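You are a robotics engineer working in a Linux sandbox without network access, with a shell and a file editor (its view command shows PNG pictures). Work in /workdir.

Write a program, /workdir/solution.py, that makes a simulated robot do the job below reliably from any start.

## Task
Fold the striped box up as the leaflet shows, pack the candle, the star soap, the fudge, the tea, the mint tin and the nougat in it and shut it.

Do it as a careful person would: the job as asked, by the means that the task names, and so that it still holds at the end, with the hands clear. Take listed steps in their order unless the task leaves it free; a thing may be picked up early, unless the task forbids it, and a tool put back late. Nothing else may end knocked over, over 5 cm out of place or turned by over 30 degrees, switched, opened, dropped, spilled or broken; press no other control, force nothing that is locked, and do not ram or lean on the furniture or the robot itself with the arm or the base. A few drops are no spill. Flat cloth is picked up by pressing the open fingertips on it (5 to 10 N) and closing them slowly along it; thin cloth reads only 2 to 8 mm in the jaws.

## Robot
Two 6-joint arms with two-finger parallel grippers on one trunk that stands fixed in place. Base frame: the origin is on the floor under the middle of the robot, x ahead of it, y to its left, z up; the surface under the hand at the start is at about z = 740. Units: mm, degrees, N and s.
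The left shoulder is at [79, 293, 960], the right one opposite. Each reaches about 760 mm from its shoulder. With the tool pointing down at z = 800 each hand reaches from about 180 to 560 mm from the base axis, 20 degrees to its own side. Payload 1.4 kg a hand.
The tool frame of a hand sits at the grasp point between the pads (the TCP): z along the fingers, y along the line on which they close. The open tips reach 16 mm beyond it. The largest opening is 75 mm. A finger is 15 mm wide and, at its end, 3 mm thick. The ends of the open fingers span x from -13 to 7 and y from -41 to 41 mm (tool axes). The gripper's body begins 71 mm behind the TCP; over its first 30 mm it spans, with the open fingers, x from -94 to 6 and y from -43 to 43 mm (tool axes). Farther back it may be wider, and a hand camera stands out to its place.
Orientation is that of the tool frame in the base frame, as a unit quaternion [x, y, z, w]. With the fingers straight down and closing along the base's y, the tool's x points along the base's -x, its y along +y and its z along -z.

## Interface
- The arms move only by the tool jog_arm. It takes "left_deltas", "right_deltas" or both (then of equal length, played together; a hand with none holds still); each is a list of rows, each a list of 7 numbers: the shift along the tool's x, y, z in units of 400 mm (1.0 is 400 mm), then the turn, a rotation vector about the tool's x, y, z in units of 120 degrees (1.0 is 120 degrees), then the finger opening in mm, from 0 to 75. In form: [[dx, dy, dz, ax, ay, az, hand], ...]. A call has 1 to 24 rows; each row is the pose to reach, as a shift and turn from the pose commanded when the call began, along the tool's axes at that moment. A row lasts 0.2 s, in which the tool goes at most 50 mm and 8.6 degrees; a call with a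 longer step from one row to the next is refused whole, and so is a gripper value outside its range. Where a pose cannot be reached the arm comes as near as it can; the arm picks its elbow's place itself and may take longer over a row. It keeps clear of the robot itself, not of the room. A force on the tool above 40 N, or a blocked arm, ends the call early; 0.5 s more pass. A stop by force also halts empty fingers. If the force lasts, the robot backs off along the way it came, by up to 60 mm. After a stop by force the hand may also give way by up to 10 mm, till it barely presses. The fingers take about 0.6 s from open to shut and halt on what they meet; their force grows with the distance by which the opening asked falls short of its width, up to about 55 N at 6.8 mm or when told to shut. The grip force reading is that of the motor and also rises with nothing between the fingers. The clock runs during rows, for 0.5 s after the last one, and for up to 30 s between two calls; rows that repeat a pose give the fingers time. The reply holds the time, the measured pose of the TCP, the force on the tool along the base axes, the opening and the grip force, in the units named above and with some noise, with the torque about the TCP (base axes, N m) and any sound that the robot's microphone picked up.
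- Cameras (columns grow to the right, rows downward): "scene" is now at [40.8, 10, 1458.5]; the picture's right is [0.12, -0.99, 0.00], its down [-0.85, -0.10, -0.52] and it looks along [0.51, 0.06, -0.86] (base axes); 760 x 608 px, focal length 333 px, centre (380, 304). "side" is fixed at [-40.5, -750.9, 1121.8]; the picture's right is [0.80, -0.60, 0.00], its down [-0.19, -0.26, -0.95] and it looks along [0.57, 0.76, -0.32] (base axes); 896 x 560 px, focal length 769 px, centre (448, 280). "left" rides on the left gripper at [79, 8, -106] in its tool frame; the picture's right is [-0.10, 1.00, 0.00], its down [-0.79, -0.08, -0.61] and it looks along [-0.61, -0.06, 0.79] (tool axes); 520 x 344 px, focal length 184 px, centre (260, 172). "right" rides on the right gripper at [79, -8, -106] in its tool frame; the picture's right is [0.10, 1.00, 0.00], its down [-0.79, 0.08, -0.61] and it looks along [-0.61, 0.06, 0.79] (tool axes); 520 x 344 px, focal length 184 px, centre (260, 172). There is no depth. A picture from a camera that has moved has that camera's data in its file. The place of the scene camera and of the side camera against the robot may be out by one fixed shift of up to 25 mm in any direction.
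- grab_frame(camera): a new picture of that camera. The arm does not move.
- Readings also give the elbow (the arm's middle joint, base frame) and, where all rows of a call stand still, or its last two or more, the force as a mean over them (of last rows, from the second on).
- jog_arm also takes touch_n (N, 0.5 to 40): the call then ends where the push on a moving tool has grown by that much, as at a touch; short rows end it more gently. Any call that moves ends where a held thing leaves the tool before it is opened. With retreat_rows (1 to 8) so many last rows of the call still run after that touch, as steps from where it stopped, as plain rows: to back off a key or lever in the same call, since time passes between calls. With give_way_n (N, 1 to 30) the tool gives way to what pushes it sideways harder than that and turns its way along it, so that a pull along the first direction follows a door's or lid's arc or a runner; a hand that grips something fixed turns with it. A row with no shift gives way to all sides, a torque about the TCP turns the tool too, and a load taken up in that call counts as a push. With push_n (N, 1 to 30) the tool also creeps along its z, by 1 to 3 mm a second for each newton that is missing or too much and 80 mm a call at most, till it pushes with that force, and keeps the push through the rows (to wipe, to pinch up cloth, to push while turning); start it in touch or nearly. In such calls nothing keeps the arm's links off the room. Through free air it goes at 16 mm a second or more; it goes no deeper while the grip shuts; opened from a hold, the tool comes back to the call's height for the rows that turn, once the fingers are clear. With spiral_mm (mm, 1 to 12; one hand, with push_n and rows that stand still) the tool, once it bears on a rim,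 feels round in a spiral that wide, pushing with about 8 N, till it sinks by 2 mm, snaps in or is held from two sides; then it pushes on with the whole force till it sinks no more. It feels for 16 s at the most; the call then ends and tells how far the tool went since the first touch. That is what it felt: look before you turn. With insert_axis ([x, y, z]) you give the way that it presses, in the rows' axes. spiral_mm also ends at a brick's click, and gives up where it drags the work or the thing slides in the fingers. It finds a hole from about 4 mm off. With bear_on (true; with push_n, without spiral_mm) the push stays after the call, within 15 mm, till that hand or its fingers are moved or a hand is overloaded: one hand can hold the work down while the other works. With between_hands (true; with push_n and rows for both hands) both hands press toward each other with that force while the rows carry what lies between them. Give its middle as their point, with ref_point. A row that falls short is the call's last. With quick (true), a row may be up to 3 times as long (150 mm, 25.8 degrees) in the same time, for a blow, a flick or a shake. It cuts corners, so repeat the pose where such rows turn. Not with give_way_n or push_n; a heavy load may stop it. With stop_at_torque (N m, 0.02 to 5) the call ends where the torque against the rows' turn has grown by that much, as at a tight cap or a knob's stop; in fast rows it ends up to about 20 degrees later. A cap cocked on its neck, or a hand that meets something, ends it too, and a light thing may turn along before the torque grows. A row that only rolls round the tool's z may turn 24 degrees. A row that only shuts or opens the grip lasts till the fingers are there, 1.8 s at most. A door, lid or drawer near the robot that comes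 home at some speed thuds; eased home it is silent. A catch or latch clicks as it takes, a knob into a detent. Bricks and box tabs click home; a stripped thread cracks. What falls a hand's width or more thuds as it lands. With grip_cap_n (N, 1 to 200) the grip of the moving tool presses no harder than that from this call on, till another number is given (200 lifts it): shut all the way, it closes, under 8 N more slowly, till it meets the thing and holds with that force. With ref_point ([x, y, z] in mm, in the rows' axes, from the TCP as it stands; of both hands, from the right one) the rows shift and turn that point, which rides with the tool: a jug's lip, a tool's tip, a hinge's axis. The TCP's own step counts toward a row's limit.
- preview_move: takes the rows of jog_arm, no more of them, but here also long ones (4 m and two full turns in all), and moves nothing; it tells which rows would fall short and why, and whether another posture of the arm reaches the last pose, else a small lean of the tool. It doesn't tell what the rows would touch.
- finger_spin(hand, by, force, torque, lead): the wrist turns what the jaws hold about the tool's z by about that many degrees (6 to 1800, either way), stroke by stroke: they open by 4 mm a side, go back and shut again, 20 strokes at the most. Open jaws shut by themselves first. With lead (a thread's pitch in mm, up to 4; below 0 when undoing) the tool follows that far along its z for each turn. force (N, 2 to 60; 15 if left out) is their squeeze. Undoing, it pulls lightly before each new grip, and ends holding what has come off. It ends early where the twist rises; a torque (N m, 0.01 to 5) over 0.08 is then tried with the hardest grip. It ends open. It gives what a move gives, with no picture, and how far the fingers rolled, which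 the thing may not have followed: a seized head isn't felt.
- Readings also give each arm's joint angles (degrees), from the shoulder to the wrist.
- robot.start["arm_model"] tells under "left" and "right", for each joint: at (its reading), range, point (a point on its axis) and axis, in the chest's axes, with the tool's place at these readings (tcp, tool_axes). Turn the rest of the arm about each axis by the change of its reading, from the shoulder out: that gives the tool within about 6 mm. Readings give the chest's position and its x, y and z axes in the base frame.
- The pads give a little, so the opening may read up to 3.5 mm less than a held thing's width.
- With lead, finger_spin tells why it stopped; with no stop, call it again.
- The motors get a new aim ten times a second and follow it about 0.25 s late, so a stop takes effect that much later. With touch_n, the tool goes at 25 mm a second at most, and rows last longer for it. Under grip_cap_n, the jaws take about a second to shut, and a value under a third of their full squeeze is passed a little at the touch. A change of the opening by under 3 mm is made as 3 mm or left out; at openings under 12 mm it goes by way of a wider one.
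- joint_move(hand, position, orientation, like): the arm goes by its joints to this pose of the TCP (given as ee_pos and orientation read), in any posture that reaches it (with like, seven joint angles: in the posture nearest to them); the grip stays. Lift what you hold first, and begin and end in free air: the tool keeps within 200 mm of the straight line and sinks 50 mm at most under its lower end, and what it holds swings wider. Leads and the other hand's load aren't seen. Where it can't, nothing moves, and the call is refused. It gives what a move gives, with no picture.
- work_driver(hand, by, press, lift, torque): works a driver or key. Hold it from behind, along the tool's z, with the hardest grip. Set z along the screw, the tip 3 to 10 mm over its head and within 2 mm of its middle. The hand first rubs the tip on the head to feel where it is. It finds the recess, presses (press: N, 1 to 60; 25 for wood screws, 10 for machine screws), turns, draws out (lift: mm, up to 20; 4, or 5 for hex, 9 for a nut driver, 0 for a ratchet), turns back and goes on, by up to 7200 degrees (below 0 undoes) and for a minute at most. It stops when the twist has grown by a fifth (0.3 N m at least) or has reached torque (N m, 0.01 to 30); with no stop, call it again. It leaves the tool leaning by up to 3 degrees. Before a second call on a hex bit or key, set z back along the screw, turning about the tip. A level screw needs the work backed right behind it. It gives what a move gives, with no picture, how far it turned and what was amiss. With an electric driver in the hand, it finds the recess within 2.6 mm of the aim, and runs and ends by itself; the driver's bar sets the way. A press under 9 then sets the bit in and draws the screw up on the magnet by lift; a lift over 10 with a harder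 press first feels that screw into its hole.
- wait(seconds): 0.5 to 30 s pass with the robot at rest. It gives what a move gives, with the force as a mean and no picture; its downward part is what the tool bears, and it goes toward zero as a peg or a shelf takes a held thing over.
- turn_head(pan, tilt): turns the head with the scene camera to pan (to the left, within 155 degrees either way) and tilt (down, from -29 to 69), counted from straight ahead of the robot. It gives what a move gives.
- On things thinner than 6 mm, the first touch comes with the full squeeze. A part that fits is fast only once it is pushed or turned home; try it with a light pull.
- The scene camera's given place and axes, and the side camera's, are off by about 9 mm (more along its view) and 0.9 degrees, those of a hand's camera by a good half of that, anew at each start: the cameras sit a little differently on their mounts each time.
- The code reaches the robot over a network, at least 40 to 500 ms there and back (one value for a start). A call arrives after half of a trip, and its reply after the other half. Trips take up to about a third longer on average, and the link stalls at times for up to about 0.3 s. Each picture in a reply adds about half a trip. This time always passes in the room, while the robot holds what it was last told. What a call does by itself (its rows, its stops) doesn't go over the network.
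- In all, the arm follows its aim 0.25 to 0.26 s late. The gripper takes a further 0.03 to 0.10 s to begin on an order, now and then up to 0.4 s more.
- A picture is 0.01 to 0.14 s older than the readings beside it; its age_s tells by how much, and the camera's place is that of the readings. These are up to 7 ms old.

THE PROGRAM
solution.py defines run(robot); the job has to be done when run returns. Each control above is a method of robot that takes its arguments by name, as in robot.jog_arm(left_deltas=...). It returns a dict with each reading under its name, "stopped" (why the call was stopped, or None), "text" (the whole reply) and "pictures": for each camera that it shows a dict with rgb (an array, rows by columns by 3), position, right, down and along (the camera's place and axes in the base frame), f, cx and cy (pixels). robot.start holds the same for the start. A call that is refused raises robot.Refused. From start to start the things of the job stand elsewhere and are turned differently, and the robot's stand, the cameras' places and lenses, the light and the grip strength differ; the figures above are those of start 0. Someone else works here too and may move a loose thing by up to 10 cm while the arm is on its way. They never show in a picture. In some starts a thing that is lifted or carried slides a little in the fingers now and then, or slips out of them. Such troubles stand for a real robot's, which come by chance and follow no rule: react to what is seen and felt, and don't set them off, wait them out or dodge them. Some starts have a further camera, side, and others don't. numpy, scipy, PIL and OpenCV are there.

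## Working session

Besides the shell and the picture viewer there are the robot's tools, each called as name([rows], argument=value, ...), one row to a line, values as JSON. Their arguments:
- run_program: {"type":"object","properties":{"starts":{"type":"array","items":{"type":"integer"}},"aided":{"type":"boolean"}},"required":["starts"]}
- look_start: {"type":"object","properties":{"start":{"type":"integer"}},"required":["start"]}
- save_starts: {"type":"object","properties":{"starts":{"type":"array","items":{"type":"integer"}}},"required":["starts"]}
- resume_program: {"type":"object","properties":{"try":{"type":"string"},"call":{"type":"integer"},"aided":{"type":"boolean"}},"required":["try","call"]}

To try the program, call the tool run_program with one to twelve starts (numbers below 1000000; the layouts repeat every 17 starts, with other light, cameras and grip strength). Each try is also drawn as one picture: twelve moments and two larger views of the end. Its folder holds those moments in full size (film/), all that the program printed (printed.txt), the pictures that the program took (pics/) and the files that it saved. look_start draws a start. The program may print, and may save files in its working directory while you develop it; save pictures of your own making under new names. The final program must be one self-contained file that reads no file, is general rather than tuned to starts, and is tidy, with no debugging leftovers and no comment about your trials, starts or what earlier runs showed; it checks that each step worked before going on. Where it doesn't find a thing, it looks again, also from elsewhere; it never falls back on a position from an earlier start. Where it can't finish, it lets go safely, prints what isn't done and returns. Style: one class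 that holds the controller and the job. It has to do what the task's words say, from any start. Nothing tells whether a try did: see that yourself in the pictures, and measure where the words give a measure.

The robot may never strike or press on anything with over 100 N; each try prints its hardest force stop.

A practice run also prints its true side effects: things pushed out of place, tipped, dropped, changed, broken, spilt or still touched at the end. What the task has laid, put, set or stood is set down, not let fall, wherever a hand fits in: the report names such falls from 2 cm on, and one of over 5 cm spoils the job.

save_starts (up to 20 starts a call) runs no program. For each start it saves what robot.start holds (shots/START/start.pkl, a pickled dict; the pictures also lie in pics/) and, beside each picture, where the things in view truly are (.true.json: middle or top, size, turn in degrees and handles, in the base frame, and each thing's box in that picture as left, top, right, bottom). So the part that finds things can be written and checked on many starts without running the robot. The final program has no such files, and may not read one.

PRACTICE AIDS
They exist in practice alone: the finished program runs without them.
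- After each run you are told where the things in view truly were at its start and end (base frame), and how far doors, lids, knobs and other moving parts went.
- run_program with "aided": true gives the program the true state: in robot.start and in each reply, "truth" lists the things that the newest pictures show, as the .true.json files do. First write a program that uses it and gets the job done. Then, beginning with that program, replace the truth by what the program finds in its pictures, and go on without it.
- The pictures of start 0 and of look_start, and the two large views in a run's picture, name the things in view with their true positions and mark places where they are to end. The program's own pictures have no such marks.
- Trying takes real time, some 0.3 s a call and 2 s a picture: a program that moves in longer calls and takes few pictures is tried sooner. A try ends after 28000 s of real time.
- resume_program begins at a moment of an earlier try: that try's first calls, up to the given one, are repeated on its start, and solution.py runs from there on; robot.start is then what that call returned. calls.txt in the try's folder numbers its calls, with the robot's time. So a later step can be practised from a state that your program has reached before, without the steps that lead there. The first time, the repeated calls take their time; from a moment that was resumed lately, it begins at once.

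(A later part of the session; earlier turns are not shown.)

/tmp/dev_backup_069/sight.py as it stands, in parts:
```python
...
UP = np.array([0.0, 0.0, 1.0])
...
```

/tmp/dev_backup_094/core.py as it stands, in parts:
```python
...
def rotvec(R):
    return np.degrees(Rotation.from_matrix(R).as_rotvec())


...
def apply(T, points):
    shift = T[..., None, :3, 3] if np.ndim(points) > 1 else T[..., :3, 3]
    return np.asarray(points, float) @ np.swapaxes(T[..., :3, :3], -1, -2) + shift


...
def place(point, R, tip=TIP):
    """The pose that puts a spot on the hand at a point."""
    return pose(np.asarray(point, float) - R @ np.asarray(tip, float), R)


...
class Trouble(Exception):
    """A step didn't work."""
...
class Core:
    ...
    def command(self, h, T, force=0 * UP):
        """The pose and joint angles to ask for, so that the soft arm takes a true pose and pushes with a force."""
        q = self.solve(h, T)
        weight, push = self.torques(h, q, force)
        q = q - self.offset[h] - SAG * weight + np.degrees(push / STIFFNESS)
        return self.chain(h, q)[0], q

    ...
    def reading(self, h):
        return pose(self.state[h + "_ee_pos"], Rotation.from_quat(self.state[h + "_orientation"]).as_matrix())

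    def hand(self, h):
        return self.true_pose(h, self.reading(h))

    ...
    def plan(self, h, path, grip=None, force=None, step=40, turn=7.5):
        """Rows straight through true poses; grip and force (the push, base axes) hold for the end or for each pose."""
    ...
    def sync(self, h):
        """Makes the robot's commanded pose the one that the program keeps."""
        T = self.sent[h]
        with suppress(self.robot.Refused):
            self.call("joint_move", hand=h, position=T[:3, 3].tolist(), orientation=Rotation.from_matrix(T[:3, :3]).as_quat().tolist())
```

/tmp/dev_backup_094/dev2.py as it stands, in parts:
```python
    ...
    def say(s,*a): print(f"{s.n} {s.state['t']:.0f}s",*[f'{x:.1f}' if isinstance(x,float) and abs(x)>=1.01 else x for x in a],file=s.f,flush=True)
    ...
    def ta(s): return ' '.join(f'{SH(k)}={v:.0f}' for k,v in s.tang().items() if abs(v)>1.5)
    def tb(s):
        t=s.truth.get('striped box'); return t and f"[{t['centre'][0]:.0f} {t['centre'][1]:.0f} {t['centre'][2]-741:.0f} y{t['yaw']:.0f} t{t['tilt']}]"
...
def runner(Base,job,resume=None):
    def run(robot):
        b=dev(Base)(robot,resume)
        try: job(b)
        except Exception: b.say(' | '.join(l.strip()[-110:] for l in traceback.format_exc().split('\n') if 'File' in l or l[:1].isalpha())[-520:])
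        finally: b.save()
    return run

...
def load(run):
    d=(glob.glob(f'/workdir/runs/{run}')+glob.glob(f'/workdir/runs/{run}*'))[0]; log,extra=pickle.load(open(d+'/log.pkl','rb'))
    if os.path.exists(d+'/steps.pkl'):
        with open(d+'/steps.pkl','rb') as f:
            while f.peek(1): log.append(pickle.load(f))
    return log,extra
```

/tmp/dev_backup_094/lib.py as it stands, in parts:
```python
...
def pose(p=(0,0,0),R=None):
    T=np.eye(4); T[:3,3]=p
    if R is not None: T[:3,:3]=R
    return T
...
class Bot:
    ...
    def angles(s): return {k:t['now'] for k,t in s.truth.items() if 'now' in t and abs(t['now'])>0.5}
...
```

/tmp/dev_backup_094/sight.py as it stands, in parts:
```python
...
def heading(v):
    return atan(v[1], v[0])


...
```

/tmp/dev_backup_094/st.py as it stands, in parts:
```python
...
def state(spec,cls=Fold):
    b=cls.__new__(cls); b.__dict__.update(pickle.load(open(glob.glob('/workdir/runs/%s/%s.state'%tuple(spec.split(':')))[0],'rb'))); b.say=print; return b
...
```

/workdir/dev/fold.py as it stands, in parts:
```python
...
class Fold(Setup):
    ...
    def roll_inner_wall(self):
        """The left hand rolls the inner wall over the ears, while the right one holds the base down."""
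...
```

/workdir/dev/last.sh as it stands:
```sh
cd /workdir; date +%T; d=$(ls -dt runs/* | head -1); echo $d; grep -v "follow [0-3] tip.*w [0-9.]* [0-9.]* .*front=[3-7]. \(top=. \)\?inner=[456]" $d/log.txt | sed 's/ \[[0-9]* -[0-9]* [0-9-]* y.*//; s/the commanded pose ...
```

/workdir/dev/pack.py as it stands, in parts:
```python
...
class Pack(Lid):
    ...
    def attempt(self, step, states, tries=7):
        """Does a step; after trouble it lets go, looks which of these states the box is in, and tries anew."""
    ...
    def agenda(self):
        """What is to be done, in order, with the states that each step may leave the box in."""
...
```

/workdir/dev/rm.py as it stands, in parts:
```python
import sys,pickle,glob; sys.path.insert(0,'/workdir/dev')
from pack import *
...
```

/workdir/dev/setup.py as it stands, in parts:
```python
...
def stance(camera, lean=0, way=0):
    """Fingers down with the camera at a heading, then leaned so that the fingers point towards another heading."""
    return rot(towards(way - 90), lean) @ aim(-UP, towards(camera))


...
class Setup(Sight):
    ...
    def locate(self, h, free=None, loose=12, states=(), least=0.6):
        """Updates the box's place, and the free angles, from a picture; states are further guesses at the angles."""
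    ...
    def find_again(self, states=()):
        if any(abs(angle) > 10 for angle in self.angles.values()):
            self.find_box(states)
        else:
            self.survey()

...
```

View /workdir/v/a.png

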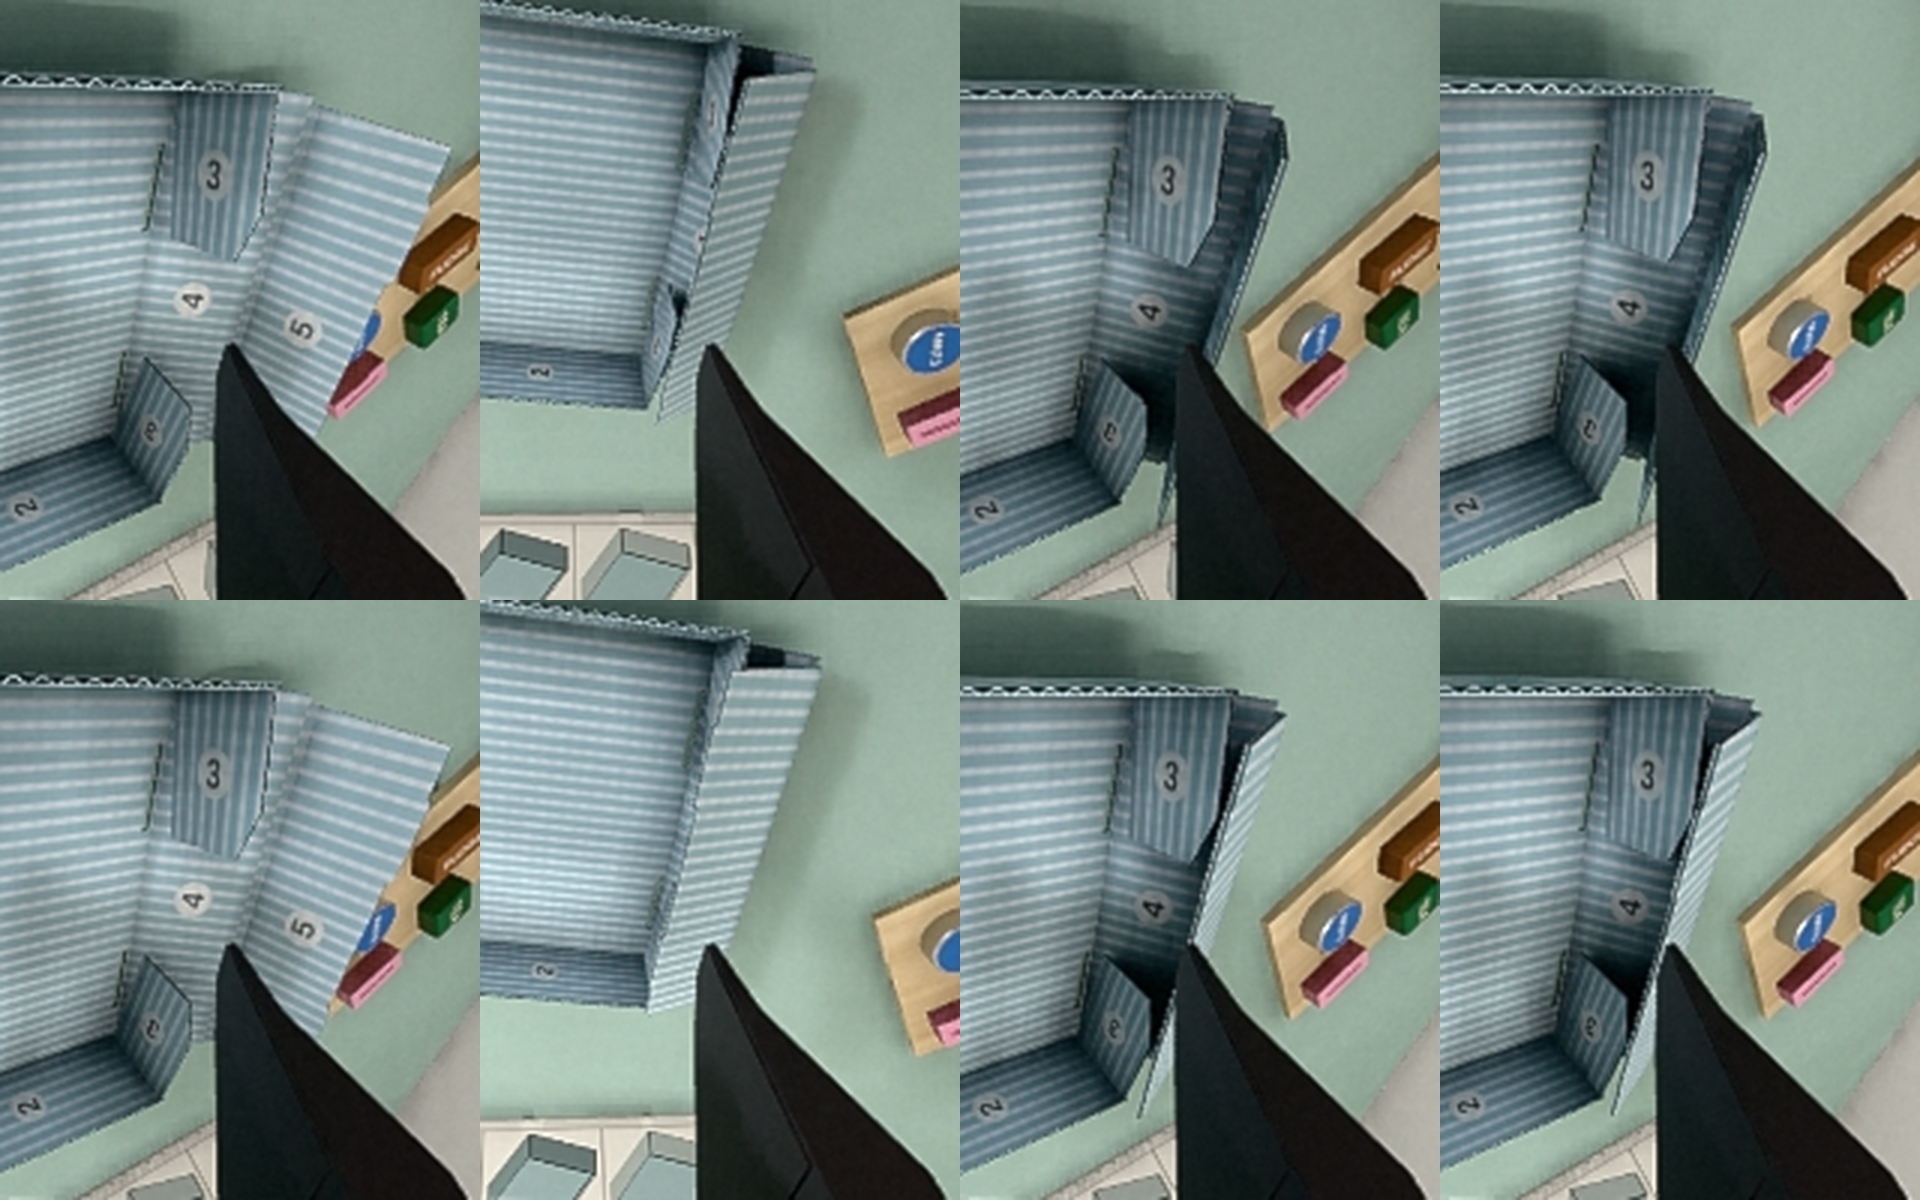

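```bash
cd /workdir; sed -n '/def locate/,/def calibrate/p' dev/setup.py | head -60; grep -n "def hand\b" -A8 dev/core.py; grep -n "def hand(" -A6 dev/core.py; grep -n "def true_pose" -A12 dev/core.py; grep -n "def within_reach" -A22 dev/core.py; grep -n "def command" -A14 dev/core.py; grep -n "def hold_down" -A12 dev/setup.py; grep -n "def let_up" -A8 dev/setup.py; grep -n "def press" -A22 dev/*.py | grep -v "dv.py\|lib.py" | head -40;  sed -n 330,362p runs/096_start133/calls.txt | tr '\n' ';'
```

```text
    def locate(self, h, free=None, loose=12, states=(), least=0.6):
        """Updates the box's place, and the free angles, from a picture; states are further guesses at the angles."""
        view = self.look(h)
        C = inv(self.box) @ self.camera(view)
        pivot = apply(inv(self.box), self.tip(h)) * [1, 1, 0] if h in HANDS else np.zeros(3)
        flat = self.box[2, 2] > 0.99
        spread = (loose, loose, 1, 0.3, 0.3, loose / 4) if flat else (loose,) * 3 + (loose / 3,) * 3
        asked, free = free or {}, {name: 3 for name, angle in self.angles.items() if abs(angle) > 4} | (free or {})
        states = states or [{name: self.angles[name] + way * doubt} for name, doubt in asked.items() if doubt > 7 for way in (-1, 1)]
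        guesses = [self.angles] + [self.angles | state for state in states]
        fits = [self.fit(view, C, angles, spread, free, pivot, (22, 14, 9, 6, 4, 3, 3)) for angles in guesses]
        for enough, radius, turn in (0.85, 48, 9), (0.72, 128, 30):
            if flat and not self.holds_front() and max(fit["share"] * (fit["count"] > 24) for fit in fits) < enough:
                farther = [self.fit(view, self.search(view, C, angles, radius, turn), angles, spread, free, pivot) for angles in guesses]
                fits += [fit for fit in farther if fit["share"] > (0.78 if h in HANDS else 0.6)]
        fit = max(fits, key=lambda fit: fit["count"] * fit["share"] ** 2 + 3 * (fit["guess"] is self.angles))
        moved = C @ inv(fit["C"])
        self.say("  see", h, f"{fit['share']:.2f}", fit["count"], apply(moved, pivot) - pivot, f"{heading(moved[:3, 0]):.1f}",
                 *(f"{self.short(k)} {self.angles[k]:.0f}>{fit['angles'][k]:.0f}~{fit['sigma'][k]:.0f}({self.tang().get(k, 999):.0f})" for k in asked))
        if fit["share"] < least or fit["count"] < 25:
            return None
        self.box = level(self.box @ moved) if flat else self.box @ moved
        self.angles = {name: fit["angles" if fit["sigma"].get(name, 0) < 5 else "guess"][name] for name in self.angles}
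        return fit

    def calibrate(self, posts):
225:    def hand(self, h):
226-        return self.true_pose(h, self.reading(h))
227-
228-    def force(self, h):
229-        return np.array(self.state.get(h + "_mean force", self.state[h + "_wrist_force"]))
230-
231-    def call(self, name, **args):
232-        reply = getattr(self.robot, name)(**args)
233-        if "t" in reply:
225:    def hand(self, h):
226-        return self.true_pose(h, self.reading(h))
227-
228-    def force(self, h):
229-        return np.array(self.state.get(h + "_mean force", self.state[h + "_wrist_force"]))
230-
231-    def call(self, name, **args):
199:    def true_pose(self, h, read):
200-        """Where a hand really is when its pose reads like this."""
201-        q = self.solve(h, read)
202-        return self.chain(h, q + self.offset[h] + SAG * self.torques(h, q, 0 * UP)[0])[0]
203-
204-    def command(self, h, T, force=0 * UP):
205-        """The pose and joint angles to ask for, so that the soft arm takes a true pose and pushes with a force."""
206-        q = self.solve(h, T)
207-        weight, push = self.torques(h, q, force)
208-        q = q - self.offset[h] - SAG * weight + np.degrees(push / STIFFNESS)
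209-        return self.chain(h, q)[0], q
210-
211-    def within_reach(self, h, T, force, width):
211:    def within_reach(self, h, T, force, width):
212-        """The command for a true pose; where that can't be had, turned about the fingertips as little as need be."""
213-        for turns, room in ([0], 3), (range(2, 13, 2), 3), (range(0, 31, 2), -np.inf):
214-            turned = [about(apply(T, TIP), axis, turn) @ T for turn in turns for axis in (U, V, UP, -U, -V, -UP)]
215-            C, q = self.command(h, np.array(turned), force)
216-            gap = self.body_gap(self.hull(h, q, width), HULL_RADII)
217-            good = (self.margin(h, q) > 0.5) & (gap > room + self.caution["body"])
218-            if good.any():
219-                return C[good.argmax()]
220-        raise Trouble(f"the {h} hand can't reach {T[:3, 3].round()}")
221-
222-    def reading(self, h):
223-        return pose(self.state[h + "_ee_pos"], Rotation.from_quat(self.state[h + "_orientation"]).as_matrix())
224-
225-    def hand(self, h):
226-        return self.true_pose(h, self.reading(h))
227-
228-    def force(self, h):
229-        return np.array(self.state.get(h + "_mean force", self.state[h + "_wrist_force"]))
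230-
231-    def call(self, name, **args):
232-        reply = getattr(self.robot, name)(**args)
233-        if "t" in reply:
204:    def command(self, h, T, force=0 * UP):
205-        """The pose and joint angles to ask for, so that the soft arm takes a true pose and pushes with a force."""
206-        q = self.solve(h, T)
207-        weight, push = self.torques(h, q, force)
208-        q = q - self.offset[h] - SAG * weight + np.degrees(push / STIFFNESS)
209-        return self.chain(h, q)[0], q
210-
211-    def within_reach(self, h, T, force, width):
212-        """The command for a true pose; where that can't be had, turned about the fingertips as little as need be."""
213-        for turns, room in ([0], 3), (range(2, 13, 2), 3), (range(0, 31, 2), -np.inf):
214-            turned = [about(apply(T, TIP), axis, turn) @ T for turn in turns for axis in (U, V, UP, -U, -V, -UP)]
215-            C, q = self.command(h, np.array(turned), force)
216-            gap = self.body_gap(self.hull(h, q, width), HULL_RADII)
217-            good = (self.margin(h, q) > 0.5) & (gap > room + self.caution["body"])
218-            if good.any():
169:    def hold_down(self, h, T, force, height=85):
170-        self.approach(h, T, height, grip=0)
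171-        return self.press(h, self.box @ T, force)
172-
173-    def let_up(self, h, height=85):
174-        self.move(h, [self.hand(h), pose(UP * 8) @ self.hand(h)], force=[self.load[h] * UP, 0 * UP])
175-        self.rise(h, height)
176-
177-    def withdraw(self, h, height=85):
178-        """After a stop: draws the hand back along its fingers while it opens, and takes it up."""
179-        self.move(h, self.goal[h] @ pose([0, 0, -30]), grip=[min(self.grip[h] + 20, 75)], step=6, grip_cap_n=200)
180-        self.rise(h, height)
181-
173:    def let_up(self, h, height=85):
174-        self.move(h, [self.hand(h), pose(UP * 8) @ self.hand(h)], force=[self.load[h] * UP, 0 * UP])
175-        self.rise(h, height)
176-
177-    def withdraw(self, h, height=85):
178-        """After a stop: draws the hand back along its fingers while it opens, and takes it up."""
179-        self.move(h, self.goal[h] @ pose([0, 0, -30]), grip=[min(self.grip[h] + 20, 75)], step=6, grip_cap_n=200)
180-        self.rise(h, height)
181-
dev/dry.py:26:    def press(s,h,T,f): s.move(h,T); return T
dev/dry.py-27-    def locate(s,h,free=None,loose=0,states=(),least=0): return dict(sigma=dict.fromkeys(PANELS,1))
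dev/dry.py-28-    def pin_board(s): pass
dev/dry.py-29-    def longest_hold(s,holds,stands):
dev/dry.py-30-        T,st=super().longest_hold(holds,stands); s.to=st[-1]; return T,st
dev/dry.py-31-    def find_again(s,states=()): s.box=s.to; s.survey()
dev/dry.py-32-    def note_treats(s,cam,names=0):
dev/dry.py-33-        if s.what.startswith('pack') and s.grip['left'] not in (62,75) and cam=='left':
dev/dry.py-34-            n=s.what[9:]; s.treats[n]=s.find_at(apply(s.box,[*TREATS[n].slot,1.5]))
dev/dry.py-35-        return s.treats
dev/dry.py-36-def make(n):
dev/dry.py-37-    st=pickle.load(open(f'/workdir/shots/{n}/start.pkl','rb')); r=R(); r.start=st; b=Dry(r); b.out=[]; b.what=''
dev/dry.py-38-    view=b.prepare('scene',st['pictures']['scene']); T={t['name']:t for t in json.load(open(glob.glob(f'/workdir/shots/{n}/pics/*scene*.true.json')[0]))['things']}
dev/dry.py-39-    b.prepare('right',st['pictures']['right']); fit=b.find_card(view); B=T.get('striped box')
dev/dry.py-40-    b.box=level(b.camera(view)@inv(fit['C'])) if fit else pose([*B['centre'][:2],TABLE],rot('z',B['yaw']))
dev/dry.py-41-    b.chart([view])
dev/dry.py-42-    for k in TREATS:
dev/dry.py-43-        f=b.spot(view,TREATS[k])
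dev/dry.py-44-        b.treats[k]=f or b.find_at(np.r_[b.board.mean(0),TABLE+9])
dev/dry.py-45-    b.state=dict(st); return b
dev/dry.py-46-if __name__=='__main__':
dev/dry.py-47-  for n in sys.argv[1:]:
dev/dry.py-48-    t=time.time(); b=make(int(n.split(":")[0])%17); res='ok'
--
dev/setup.py:158:    def press(self, h, T, force, **options):
dev/setup.py-159-        """Sets the fingertips down with a force, correcting the height by how far the hand really sinks."""
dev/setup.py-160-        self.move(h, T, step=15)
dev/setup.py-161-        for _ in range(9):
dev/setup.py-162-            self.move(h, T, force=-UP * force, rest=1, **options)
dev/setup.py-163-            gap = max(self.tip(h)[2] - apply(T, TIP)[2] + 0.15 * force, (self.force(h)[2] - force - 7) / 2.3)
dev/setup.py-164-            if abs(gap) < 1.2:
dev/setup.py-165-                break
dev/setup.py-166-            T = pose(UP * gap) @ T
dev/setup.py-167-        return T
dev/setup.py-168-
dev/setup.py-169-    def hold_down(self, h, T, force, height=85):
dev/setup.py-170-        self.approach(h, T, height, grip=0)
dev/setup.py-171-        return self.press(h, self.box @ T, force)
dev/setup.py-172-
dev/setup.py-173-    def let_up(self, h, height=85):
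330 650.8 s jog_arm;331 652.0 s jog_arm;332 653.0 s jog_arm;333 656.2 s jog_arm;334 657.3 s jog_arm;335 657.4 s grab_frame;336 658.6 s jog_arm;337 660.5 s jog_arm;338 661.6 s jog_arm;339 662.8 s jog_arm;340 665.6 s jog_arm;341 667.1 s jog_arm;342 668.5 s jog_arm;343 669.7 s jog_arm;344 670.5 s jog_arm;345 671.8 s jog_arm;346 672.8 s jog_arm;347 673.9 s jog_arm;348 674.7 s jog_arm;349 675.6 s jog_arm;350 676.9 s jog_arm;351 678.2 s jog_arm;352 679.0 s jog_arm;353 679.8 s jog_arm;354 680.6 s jog_arm;355 682.0 s jog_arm;356 683.8 s jog_arm;357 685.4 s jog_arm;358 686.6 s jog_arm;359 687.7 s jog_arm;360 688.7 s jog_arm;361 690.2 s jog_arm;362 691.2 s jog_arm;
```

```bash
cd /workdir; cat > dev/exp2.py <<'EOF_PY'
from dev2 import *
from pack import *
def replay(tries=2, Base=Pack, lock=False):
    class X(Base):
        D=np.eye(4); first=True
        def roll_way(s): return [s.D@T for T in super().roll_way()]
        def bring(s,needs,*a):
            return [n[1][0] for n in needs] if s.first else super().bring(needs,*a)
        def hold_base(s,T):
            if not s.first: super().hold_base(T)
        def approach(s,h,*a,**k):
            if s.first and h=='left': s.first=False
            else: super().approach(h,*a,**k)
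        def let_go(s):
            super().let_go()
            for h in HANDS: s.sync(h)
        def close_front(s):
            return super().close_front() if lock else s.roll_inner_wall()
    def job(b):
        b.grip=dict(left=0,right=0); b.load=dict(left=0*UP,right=-22*UP)
        r0=place([52,-69.5-74,52],rot("y",22)@stance(0,22,90),(0,-1.5,16))
        for h in HANDS: b.goal[h]=b.hand(h); b.sent[h]=b.command(h,b.goal[h],b.load[h])[0]
        believed=b.goal['left']@inv(r0)
        b.say('believed',believed[:3,3],rotvec(believed[:3,:3]),'097',b.box[:3,3],heading(b.box[:3,0]))
        b.box=pose([2,-6,0])@b.box
        b.locate('right',{},8); b.say('right',b.box[:3,3],heading(b.box[:3,0]),b.tb())
        B=b.box; A=dict(b.angles)
        b.locate('left',{'front':6,'inner':6},8); b.say('left',b.box[:3,3],heading(b.box[:3,0]))
        b.box=B; b.angles=A
        b.D=inv(B)@believed
        b.say('D',apply(b.D,[52,-70,50])-[52,-70,50],rotvec(b.D[:3,:3]))
        what,step,panels=list(b.agenda())[7]
        ok=b.attempt(step,panels,tries); b.say('RESULT',ok,b.ta(),b.tb())
    return runner(X,job,'097_start133:7')
EOF_PY
cat > solution.py <<'EOF_S'
import sys; sys.path.insert(0,'/workdir/dev')
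from exp2 import *
run=replay(2)
EOF_S
python -c "
import sys; sys.path.insert(0,'/workdir/dev')
from exp2 import *
import pickle
s=pickle.load(open('/workdir/runs/097_start133/7.state','rb')); print(s.keys()); print(s['box'][:3,3], s['grip'], s['angles'])
"
```

```text
dict_keys(['n', 'clicks', 'carrying', 'treats', 'truth', 'caution', 'arm', 'offset', 'sent', 'grip', 'load', 'goal', 'mount', 'head', 'tint', 'optics', 'box', 'angles', 'sightings', 'tips', 'stands', 'errors', 'free', 'clear', 'edge', 'board', 'allowance'])
[ 390.3 -185.7  740. ] {'left': 20, 'right': 0} {'front': 34, 'top': 5, 'inner': 45, 'back': 0.0, 'lid': 0.0, 'flap': 0.0, 'near side': np.float64(84.58512238984076), 'near front ear': np.float64(90.02588037939132), 'near back ear': np.float64(-3.2096488413883737), 'near wing': 0.0, 'far side': np.float64(87.94136121989605), 'far front ear': np.float64(83.6414239110754), 'far back ear': np.float64(-3.8687090510738464), 'far wing': 0.0}
```

resume_program(try="096_start133", call=341, aided=true)

```text
start 133: the program ran to its end; ended at 689 s after 20 calls; force stops 0; side effects: treats front is still touched; treats inner is still touched; picture: runs/101_start133/film.png
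truly, at the start (base frame, mm): striped box middle [359.0, -146.0, 741.0], turned 141.0 degrees; candle middle [316.0, 202.0, 760.0], turned 43.0 degrees; striped box inside top [358.0, -147.0, 742.0], turned 141.0 degrees; star soap middle [369.0, 248.0, 758.0], turned 30.0 degrees; fudge middle [367.0, 140.0, 760.0], turned 126.0 degrees; tea middle [421.0, 185.0, 760.0], turned 45.0 degrees; mint tin middle [418.0, 79.0, 760.0], turned 27.0 degrees; nougat middle [472.0, 123.0, 759.0], turned 133.0 degrees; striped box right side middle [267.0, -73.0, 741.0], turned to 0.0 degrees (shut 90.0, open 0.0); striped box right front ear middle [328.0, 2.0, 741.0], turned to -0.0 degrees (shut 90.0, open 0.0); striped box front wall middle [418.0, -72.0, 741.0], turned to 0.0 degrees (shut 90.0, open 0.0); striped box wall top middle [436.0, -50.0, 741.0], turned to -0.1 degrees (shut 90.0, open 0.0); striped box right back ear middle [208.0, -147.0, 741.0], turned to 0.0 degrees (shut 90.0, open 0.0); striped box inner wall middle [454.0, -28.0, 741.0], turned to -0.0 degrees (shut 90.0, open 0.0); treats board middle [394.0, 162.0, 746.0], turned 39.0 degrees; striped box back wall middle [299.0, -221.0, 741.0], turned to 0.0 degrees (shut 90.0, open 0.0)
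truly, at the end (base frame, mm): striped box middle [383.0, -166.0, 741.0], turned -176.0 degrees; candle middle [316.0, 202.0, 759.0], turned 43.0 degrees; striped box inside top [383.0, -167.0, 742.0], turned -176.0 degrees; star soap middle [369.0, 248.0, 758.0], turned 30.0 degrees; fudge middle [367.0, 141.0, 758.0], turned 126.0 degrees; tea middle [421.0, 185.0, 759.0], turned 45.0 degrees; mint tin middle [417.0, 79.0, 758.0], turned 27.0 degrees; nougat middle [471.0, 123.0, 758.0], turned 133.0 degrees; striped box right front ear middle [316.0, -104.0, 768.0], turned to 90.0 degrees (shut 90.0, open 0.0); striped box wall top middle [379.0, -99.0, 795.0], turned to 52.3 degrees (shut 90.0, open 0.0); striped box inner wall middle [379.0, -102.0, 770.0], turned to 125.7 degrees (shut 90.0, open 0.0); striped box front wall middle [378.0, -97.0, 767.0], turned to 90.5 degrees (shut 90.0, open 0.0); striped box right side middle [292.0, -173.0, 767.0], turned to 88.0 degrees (shut 90.0, open 0.0); striped box right back ear middle [298.0, -268.0, 767.0], turned to -0.6 degrees (shut 90.0, open 0.0); striped box left front ear middle [441.0, -95.0, 768.0], turned to 90.0 degrees (shut 90.0, open 0.0); striped box back wall middle [390.0, -262.0, 741.0], turned to -0.1 degrees (shut 90.0, open 0.0)
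truly, parts that move: striped box right side turns from 90 (shut) to 0 (open) degrees: 0 at the start, 0 to 145.1 on the way, 88 at the end; striped box right front ear turns from 90 (shut) to 0 (open) degrees: -0 at the start, -9.1 to 152.7 on the way, 90 at the end; striped box front wall turns from 90 (shut) to 0 (open) degrees: 0 at the start, -0.5 to 90.5 on the way, 90.5 at the end; striped box wall top turns from 90 (shut) to 0 (open) degrees: -0.1 at the start, -1.3 to 52.3 on the way, 52.3 at the end; striped box right back ear turns from 90 (shut) to 0 (open) degrees: 0 at the start, -9.4 to 0.5 on the way, -0.6 at the end; striped box inner wall turns from 90 (shut) to 0 (open) degrees: -0 at the start, -0.1 to 132 on the way, 125.7 at the end; striped box back wall turns from 90 (shut) to 0 (open) degrees: 0 at the start, -1 to 0.4 on the way, -0.1 at the end; striped box left side turns from 90 (shut) to 0 (open) degrees: -0 at the start, -0 to 147 on the way, 83.3 at the end
```

```bash
bash /workdir/dev/last.sh; cp /tmp/solution_095.py /workdir/solution.py
```

```text
03:58:32
runs/101_start133
350 667s believed [ 391. -169.3 741. ] [ -0.3 0.2 -176. ] 097 [ 390.3 -185.7 740. ] -177.4
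351 667s see right 0.85 27 [ -0. -20.9 -0.6] 1.3
351 667s right [ 391.4 -169.9 740. ] -176.1
352 667s see left 0.98 60 [-3.5 4.5 -0.3] 0.1 front 31>31~6(32) inner 44>44~6(42)
352 667s left [ 395.5 -174. 740. ] -176.0
352 667s D [ 0.4 -0.3 1.4] [-0.1 -0.2 0.1]
358 675s follow 4 tip [ 50.7 -87.6 65.9] e [0.9 0.6 0.2] F [ 2. -6. 1.] w 46.4 0.0 ns=82 nfe=87 front=76 top=5 inner=67 fs=83 ffe=87
359 676s follow 5 tip [ 51.1 -79.9 64.6] e [ 0.7 0.5 -0.6] F [ 1. -4. 2.] w 46.4 0.0 ns=81 nfe=88 front=82 top=5 inner=71 fs=83 ffe=88
360 677s follow 6 tip [ 51.7 -78.5 61.1] e [ 0.7 -0.3 -0.5] F [ 2. -5. 2.] w 46.4 0.0 ns=81 nfe=88 front=82 top=7 inner=81 fs=83 ffe=88
361 678s follow 7 tip [ 51.8 -76.5 57.7] e [ 0.1 0.6 -0. ] F [ 3. -4. 4.] w 46.4 0.0 ns=82 nfe=90 front=84 top=8 inner=89 fs=83 ffe=89
362 678s follow 8 tip [ 51.1 -73.6 55.1] e [-1.2 1.4 1.5] F [ 3. -4. 5.] w 42.6 0.1 ns=84 nfe=92 front=86 top=9 inner=96 fs=83 ffe=91
363 679s follow 9 tip [ 52. -71.1 48.7] e [-0.4 1.8 0.6] F [ 1. -3. 4.] w 36.5 0.1 ns=86 nfe=89 front=88 top=10 inner=112 fs=83 ffe=89
364 681s follow 10 tip [ 51.3 -68.9 43.1] e [-1.1 3. 0.5] F [-1. 0. 4.] w 30.7 0.1 ns=87 nfe=90 front=89 top=10 inner=124 fs=83 ffe=90
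365 682s follow 11 tip [ 50.6 -67.6 39.1] e [-1.8 3.2 1.6] F [-1. 2. 4.] w 25.0 0.5 ns=87 nfe=90 front=90 top=11 inner=132 fs=83 ffe=90
366 683s follow 12 tip [ 50.7 -64.5 35.4] e [-1.7 6. 2.1] F [ 2. -2. 4.] w 18.9 1.1 ns=87 nfe=90 front=90 top=14 inner=132 fs=83 ffe=90
367 684s follow 13 tip [ 50.2 -67.6 33.3] e [-2.2 3.8 2.8] F [-0. 5. 6.] w 12.8 3.7 ns=88 nfe=90 front=90 top=31 inner=129 fs=83 ffe=90
368 686s squeezed tip [ 50.6 -68. 32.8] e [ 0.4 -0.3 -0.4] F [ 0. -1. 1.] w 6.4 9.1 ns=88 nfe=90 front=90 top=49 inner=127 fs=83 ffe=90
370 689s RESULT True ns=88 nfe=90 front=90 top=52 inner=126 fs=83 ffe=90
```

```bash
cd /workdir; cat > dev/exp.py <<'EOF_PY'
from dev2 import *
from pack import *
OLD=[((8, 82), 45, 70, 0 * UP), ((-15, 80), 45, 70, V), ((-37, 79), 45, 70, 2 * V), ((-26, 58), 30, 46, 2 * V - UP)]
NEW=[((14, 85), 45, 70, 0 * UP), ((-15, 84), 45, 70, V), ((-44, 83), 45, 70, 2 * V), ((-30, 70), 42, 50, 2 * V), ((-24, 57), 30, 42, 2 * V - UP)]
def experiment(state, plan, cut=13, Base=Pack):
    """plan: (course, offset, cut) for each retry; each try is followed by a forced trouble"""
    class X(Base):
        k=0
        def roll_course(s):
            A=s.angles; s.angles=A|dict(top=0,inner=40); c=super().roll_course(); s.angles=A
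            if not s.k: return c[:cut]
            course=plan[s.k-1][0]
            return course+c[-5:] if course else c
        def roll_way(s):
            return [pose(np.array(plan[s.k-1][1] if s.k else (0,0,0),float))@T for T in super().roll_way()]
        def follow(s,h,path,grips=None,pushes=None):
            n=plan[s.k-1][2] if s.k else 99
            super().follow(h,path[:n],grips,pushes)
            if not s.k or n<len(path): raise Trouble('cut')
        def let_go(s):
            s.k+=1; super().let_go()
        def close_front(s):
            s.roll_inner_wall()
    def job(b):
        what,step,panels=list(b.agenda())[7]
        ok=b.attempt(step,panels,len(plan)+1); b.say('RESULT',ok,b.ta(),b.tb())
    return runner(X,job,state)
EOF_PY
cat > solution.py <<'EOF_S'
import sys; sys.path.insert(0,'/workdir/dev')
from exp import *
run=experiment('097_start133:7',[(OLD,(0,0,0),99),(NEW,(0,0,0),99)],13)
EOF_S
```

```text
(no output)
```

resume_program(try="097_start133", call=350, aided=true)

```text
start 133: the program ran to its end; ended at 848 s after 92 calls; force stops 0; side effects: treats front is still touched; treats inner is still touched; picture: runs/102_start133/film.png
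truly, at the start (base frame, mm): striped box middle [359.0, -146.0, 741.0], turned 141.0 degrees; candle middle [316.0, 202.0, 760.0], turned 43.0 degrees; striped box inside top [358.0, -147.0, 742.0], turned 141.0 degrees; star soap middle [369.0, 248.0, 758.0], turned 30.0 degrees; fudge middle [367.0, 140.0, 760.0], turned 126.0 degrees; tea middle [421.0, 185.0, 760.0], turned 45.0 degrees; mint tin middle [418.0, 79.0, 760.0], turned 27.0 degrees; nougat middle [472.0, 123.0, 759.0], turned 133.0 degrees; striped box right side middle [267.0, -73.0, 741.0], turned to 0.0 degrees (shut 90.0, open 0.0); striped box right front ear middle [328.0, 2.0, 741.0], turned to -0.0 degrees (shut 90.0, open 0.0); striped box front wall middle [418.0, -72.0, 741.0], turned to 0.0 degrees (shut 90.0, open 0.0); striped box wall top middle [436.0, -50.0, 741.0], turned to -0.1 degrees (shut 90.0, open 0.0); striped box right back ear middle [208.0, -147.0, 741.0], turned to 0.0 degrees (shut 90.0, open 0.0); striped box inner wall middle [454.0, -28.0, 741.0], turned to -0.0 degrees (shut 90.0, open 0.0); treats board middle [394.0, 162.0, 746.0], turned 39.0 degrees; striped box back wall middle [299.0, -221.0, 741.0], turned to 0.0 degrees (shut 90.0, open 0.0)
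truly, at the end (base frame, mm): striped box middle [387.0, -183.0, 743.0], turned 169.0 degrees; candle middle [316.0, 202.0, 759.0], turned 43.0 degrees; striped box inside top [386.0, -184.0, 744.0], turned 169.0 degrees; star soap middle [369.0, 248.0, 758.0], turned 30.0 degrees; fudge middle [367.0, 140.0, 758.0], turned 126.0 degrees; tea middle [421.0, 185.0, 759.0], turned 45.0 degrees; mint tin middle [417.0, 79.0, 758.0], turned 27.0 degrees; nougat middle [471.0, 123.0, 758.0], turned 133.0 degrees; striped box right front ear middle [338.0, -105.0, 769.0], turned to 90.0 degrees (shut 90.0, open 0.0); striped box wall top middle [399.0, -117.0, 796.0], turned to 51.8 degrees (shut 90.0, open 0.0); striped box inner wall middle [399.0, -119.0, 772.0], turned to 126.9 degrees (shut 90.0, open 0.0); striped box front wall middle [400.0, -115.0, 768.0], turned to 90.5 degrees (shut 90.0, open 0.0); striped box right side middle [297.0, -166.0, 769.0], turned to 89.2 degrees (shut 90.0, open 0.0); striped box right back ear middle [279.0, -259.0, 769.0], turned to -1.4 degrees (shut 90.0, open 0.0); striped box back wall middle [369.0, -277.0, 743.0], turned to -0.8 degrees (shut 90.0, open 0.0); striped box left front ear middle [460.0, -128.0, 769.0], turned to 90.0 degrees (shut 90.0, open 0.0)
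truly, parts that move: striped box right side turns from 90 (shut) to 0 (open) degrees: 0 at the start, 0 to 91.2 on the way, 89.2 at the end; striped box right front ear turns from 90 (shut) to 0 (open) degrees: -0 at the start, -0 to 96.5 on the way, 90 at the end; striped box front wall turns from 90 (shut) to 0 (open) degrees: 0 at the start, 0 to 90.6 on the way, 90.5 at the end; striped box wall top turns from 90 (shut) to 0 (open) degrees: -0.1 at the start, -0.4 to 51.8 on the way, 51.8 at the end; striped box right back ear turns from 90 (shut) to 0 (open) degrees: 0 at the start, -1.5 to 0 on the way, -1.4 at the end; striped box inner wall turns from 90 (shut) to 0 (open) degrees: -0 at the start, -0 to 136.4 on the way, 126.9 at the end; striped box back wall turns from 90 (shut) to 0 (open) degrees: 0 at the start, -0.8 to 2.9 on the way, -0.8 at the end; striped box left front ear turns from 90 (shut) to 0 (open) degrees: 84.3 at the start, 84.2 to 93.5 on the way, 90 at the end
Trouble: cut
Trouble: the inner wall didn't come over the ears
```

```bash
bash /workdir/dev/last.sh | tail -42; cp /tmp/solution_095.py /workdir/solution.py
```

```text
04:04:17
runs/102_start133
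353 691s see right 0.90 98 [ 1.7 -1.6 0.6] 0.2
364 707s follow 4 tip [ 50.7 -86. 64.8] e [1.3 1.8 0.4] F [ 1. -4. 1.] w 45.8 0.1 ns=81 nfe=88 front=81 top=4 inner=63 fs=84 ffe=88
365 708s follow 5 tip [ 51.5 -77.6 63.2] e [ 1.4 2.5 -0.5] F [ 2. -5. 2.] w 45.8 0.0 ns=81 nfe=89 front=88 top=5 inner=66 fs=84 ffe=89
366 709s follow 6 tip [ 51.5 -75.1 59.7] e [ 0.8 2.8 -0.5] F [ 3. -5. 3.] w 45.8 0.0 ns=81 nfe=91 front=89 top=7 inner=76 fs=84 ffe=90
367 710s follow 7 tip [ 51.7 -74.4 56.9] e [0.3 2.4 0.5] F [ 2. -5. 4.] w 45.8 0.1 ns=82 nfe=91 front=90 top=8 inner=86 fs=84 ffe=90
368 711s follow 8 tip [ 51.2 -73.1 54.1] e [-0.8 1.5 1.8] F [ 2. -2. 7.] w 41.9 0.2 ns=83 nfe=91 front=91 top=10 inner=97 fs=84 ffe=91
369 712s follow 9 tip [ 50.8 -71.6 51. ] e [-1.2 1. 4.2] F [ 2. -1. 10.] w 35.8 0.1 ns=84 nfe=91 front=90 top=12 inner=103 fs=84 ffe=91
370 713s follow 10 tip [ 49. -66.1 46.3] e [-3. 5.4 5.1] F [ 1. -1. 11.] w 31.0 0.5 ns=84 nfe=91 front=90 top=14 inner=107 fs=84 ffe=91
371 715s follow 11 tip [ 48.4 -62.5 38.8] e [-3.6 8. 2.7] F [0. 1. 9.] w 25.0 1.5 ns=85 nfe=90 front=90 top=19 inner=112 fs=84 ffe=90
371 715s TROUBLE Trouble('cut') ns=85 nfe=90 front=90 top=19 inner=112 fs=84 ffe=90
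381 729s see scene 0.96 260 [-1. 2.5 -0.1] -0.5 front 52>45~2(50) top 30>36~7(5) inner 76>78~9(60)
383 737s see right 0.97 210 [1.7 0.8 0.3] 0.3 front 45>43~2(50) top 30>58~7(5) inner 76>98~10(60)
385 740s see right 0.76 68 [-1.4 -0.3 -0.3] 0.3
394 755s follow 2 tip [ 44. -66.3 44.8] e [-3.4 -1.6 -1.8] F [-2. -0. 0.] w 55.4 44.8 ns=82 nfe=85 front=61 inner=100 fs=85 ffe=85
395 756s follow 3 tip [ 49.6 -64.6 41.5] e [-2.4 8. -5.2] F [ 0. -4. -0.] w 51.8 50.1 ns=90 nfe=95 front=72 top=6 inner=109 back=3 fs=85 ffe=91
396 757s follow 4 tip [ 49.4 -65.5 39.1] e [-2.6 6. -2.1] F [ 2. -4. -0.] w 51.8 50.1 ns=91 nfe=94 front=72 top=6 inner=109 back=2 fs=85 ffe=91
397 758s follow 5 tip [ 49.9 -65.5 36.9] e [-2.1 5. 0.7] F [-4. 1. -1.] w 51.8 49.9 ns=91 nfe=95 front=73 top=6 inner=109 fs=85 ffe=92
398 759s follow 6 tip [ 50. -65.6 34. ] e [-2. 4.5 2. ] F [ 0. -3. 0.] w 51.8 49.9 ns=91 nfe=96 front=74 top=6 inner=110 fs=85 ffe=94
399 760s follow 7 tip [ 49.4 -66.2 33.9] e [-2.6 4.9 4.8] F [-4. 7. 4.] w 51.8 50.1 ns=91 nfe=92 front=74 top=6 inner=110 fs=85 ffe=90
400 761s squeezed tip [ 48.4 -62.9 34.5] e [-1. 3.3 0.6] F [ 2. -4. 0.] w 52.2 12.6 ns=90 nfe=90 front=75 top=8 inner=107 fs=85 ffe=89
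400 761s TROUBLE Trouble("the inner wall didn't come over the ears") ns=90 nfe=90 front=75 top=8 inner=107 fs=85 ffe=89
402 765s # ['stopped in row 2 (left hand): the held thing left the tool; 
412 778s see scene 0.96 259 [10.6 -2.9 -0.2] 5.5 front 52>44~2(50) top 30>35~7(6) inner 76>79~9(63)
414 786s see right 0.95 213 [ 2.4 -0.1 0.4] 0.4 front 44>42~2(50) top 30>56~7(6) inner 76>98~10(63)
414 786s route [ 385.1 -243.7] -171.3 [ 385.1 -243.7] 168.7 n 809 slack 25.0 toll 1.0 3
417 809s pinched tip [95.7 2.6 35.1] e [-0.2 -0.9 -0.3] F [ 0. -0. 1.] w 1.3 27.6 ns=82 nfe=85 front=50 top=6 inner=63 fs=85 ffe=84
422 815s see right 0.62 66 [ 1.5 -26.5 0.5] 1.6
424 820s see right 0.79 57 [ 0.9 31. -0.5] -1.1
432 834s follow 1 tip [ 42.4 -50. 61.4] e [0. 1.3 2.4] F [ 3. -3. 1.] w 69.8 0.1 ns=81 nfe=89 front=87 top=6 inner=62 fs=85 ffe=89
433 836s follow 2 tip [ 44.2 -57.2 54.1] e [-1.2 2. 0.6] F [-3. 1. -2.] w 55.4 0.0 ns=81 nfe=88 front=83 top=7 inner=75 fs=85 ffe=89
434 837s follow 3 tip [ 45.6 -60.1 49.5] e [-2.2 4.9 2.9] F [-0. 0. 0.] w 43.5 1.1 ns=82 nfe=89 front=84 top=9 inner=88 fs=85 ffe=89
435 838s follow 4 tip [ 48.2 -65.7 47.2] e [-3.8 6.9 0.5] F [ 3. -2. 3.] w 36.8 1.2 ns=86 nfe=89 front=86 top=10 inner=104 fs=85 ffe=89
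436 839s follow 5 tip [ 49.8 -66.8 42. ] e [-2.2 4.7 0.8] F [0. 1. 2.] w 30.4 1.5 ns=87 nfe=89 front=87 top=12 inner=114 fs=85 ffe=89
437 840s follow 6 tip [ 49.9 -69.3 35.5] e [-2.1 1.1 -0.6] F [-2. 2. 2.] w 26.6 1.4 ns=88 nfe=90 front=89 top=14 inner=129 fs=85 ffe=90
438 842s follow 7 tip [ 50.9 -69.8 32.7] e [-1.1 0.2 0.7] F [2. 0. 3.] w 19.8 1.2 ns=89 nfe=90 front=90 top=16 inner=136 fs=85 ffe=90
439 842s follow 8 tip [ 51.1 -69.4 30.2] e [-0.9 1.7 1.1] F [-4. 4. 2.] w 14.1 4.9 ns=89 nfe=90 front=90 top=24 inner=135 fs=85 ffe=90
440 845s squeezed tip [ 50.8 -69.9 30.5] e [-0.3 -0.5 0.3] F [-1. 2. 1.] w 8.3 10.6 ns=89 nfe=90 front=90 top=42 inner=130 fs=85 ffe=90
442 848s RESULT True ns=89 nfe=90 front=90 top=52 inner=127 fs=85 ffe=90
```

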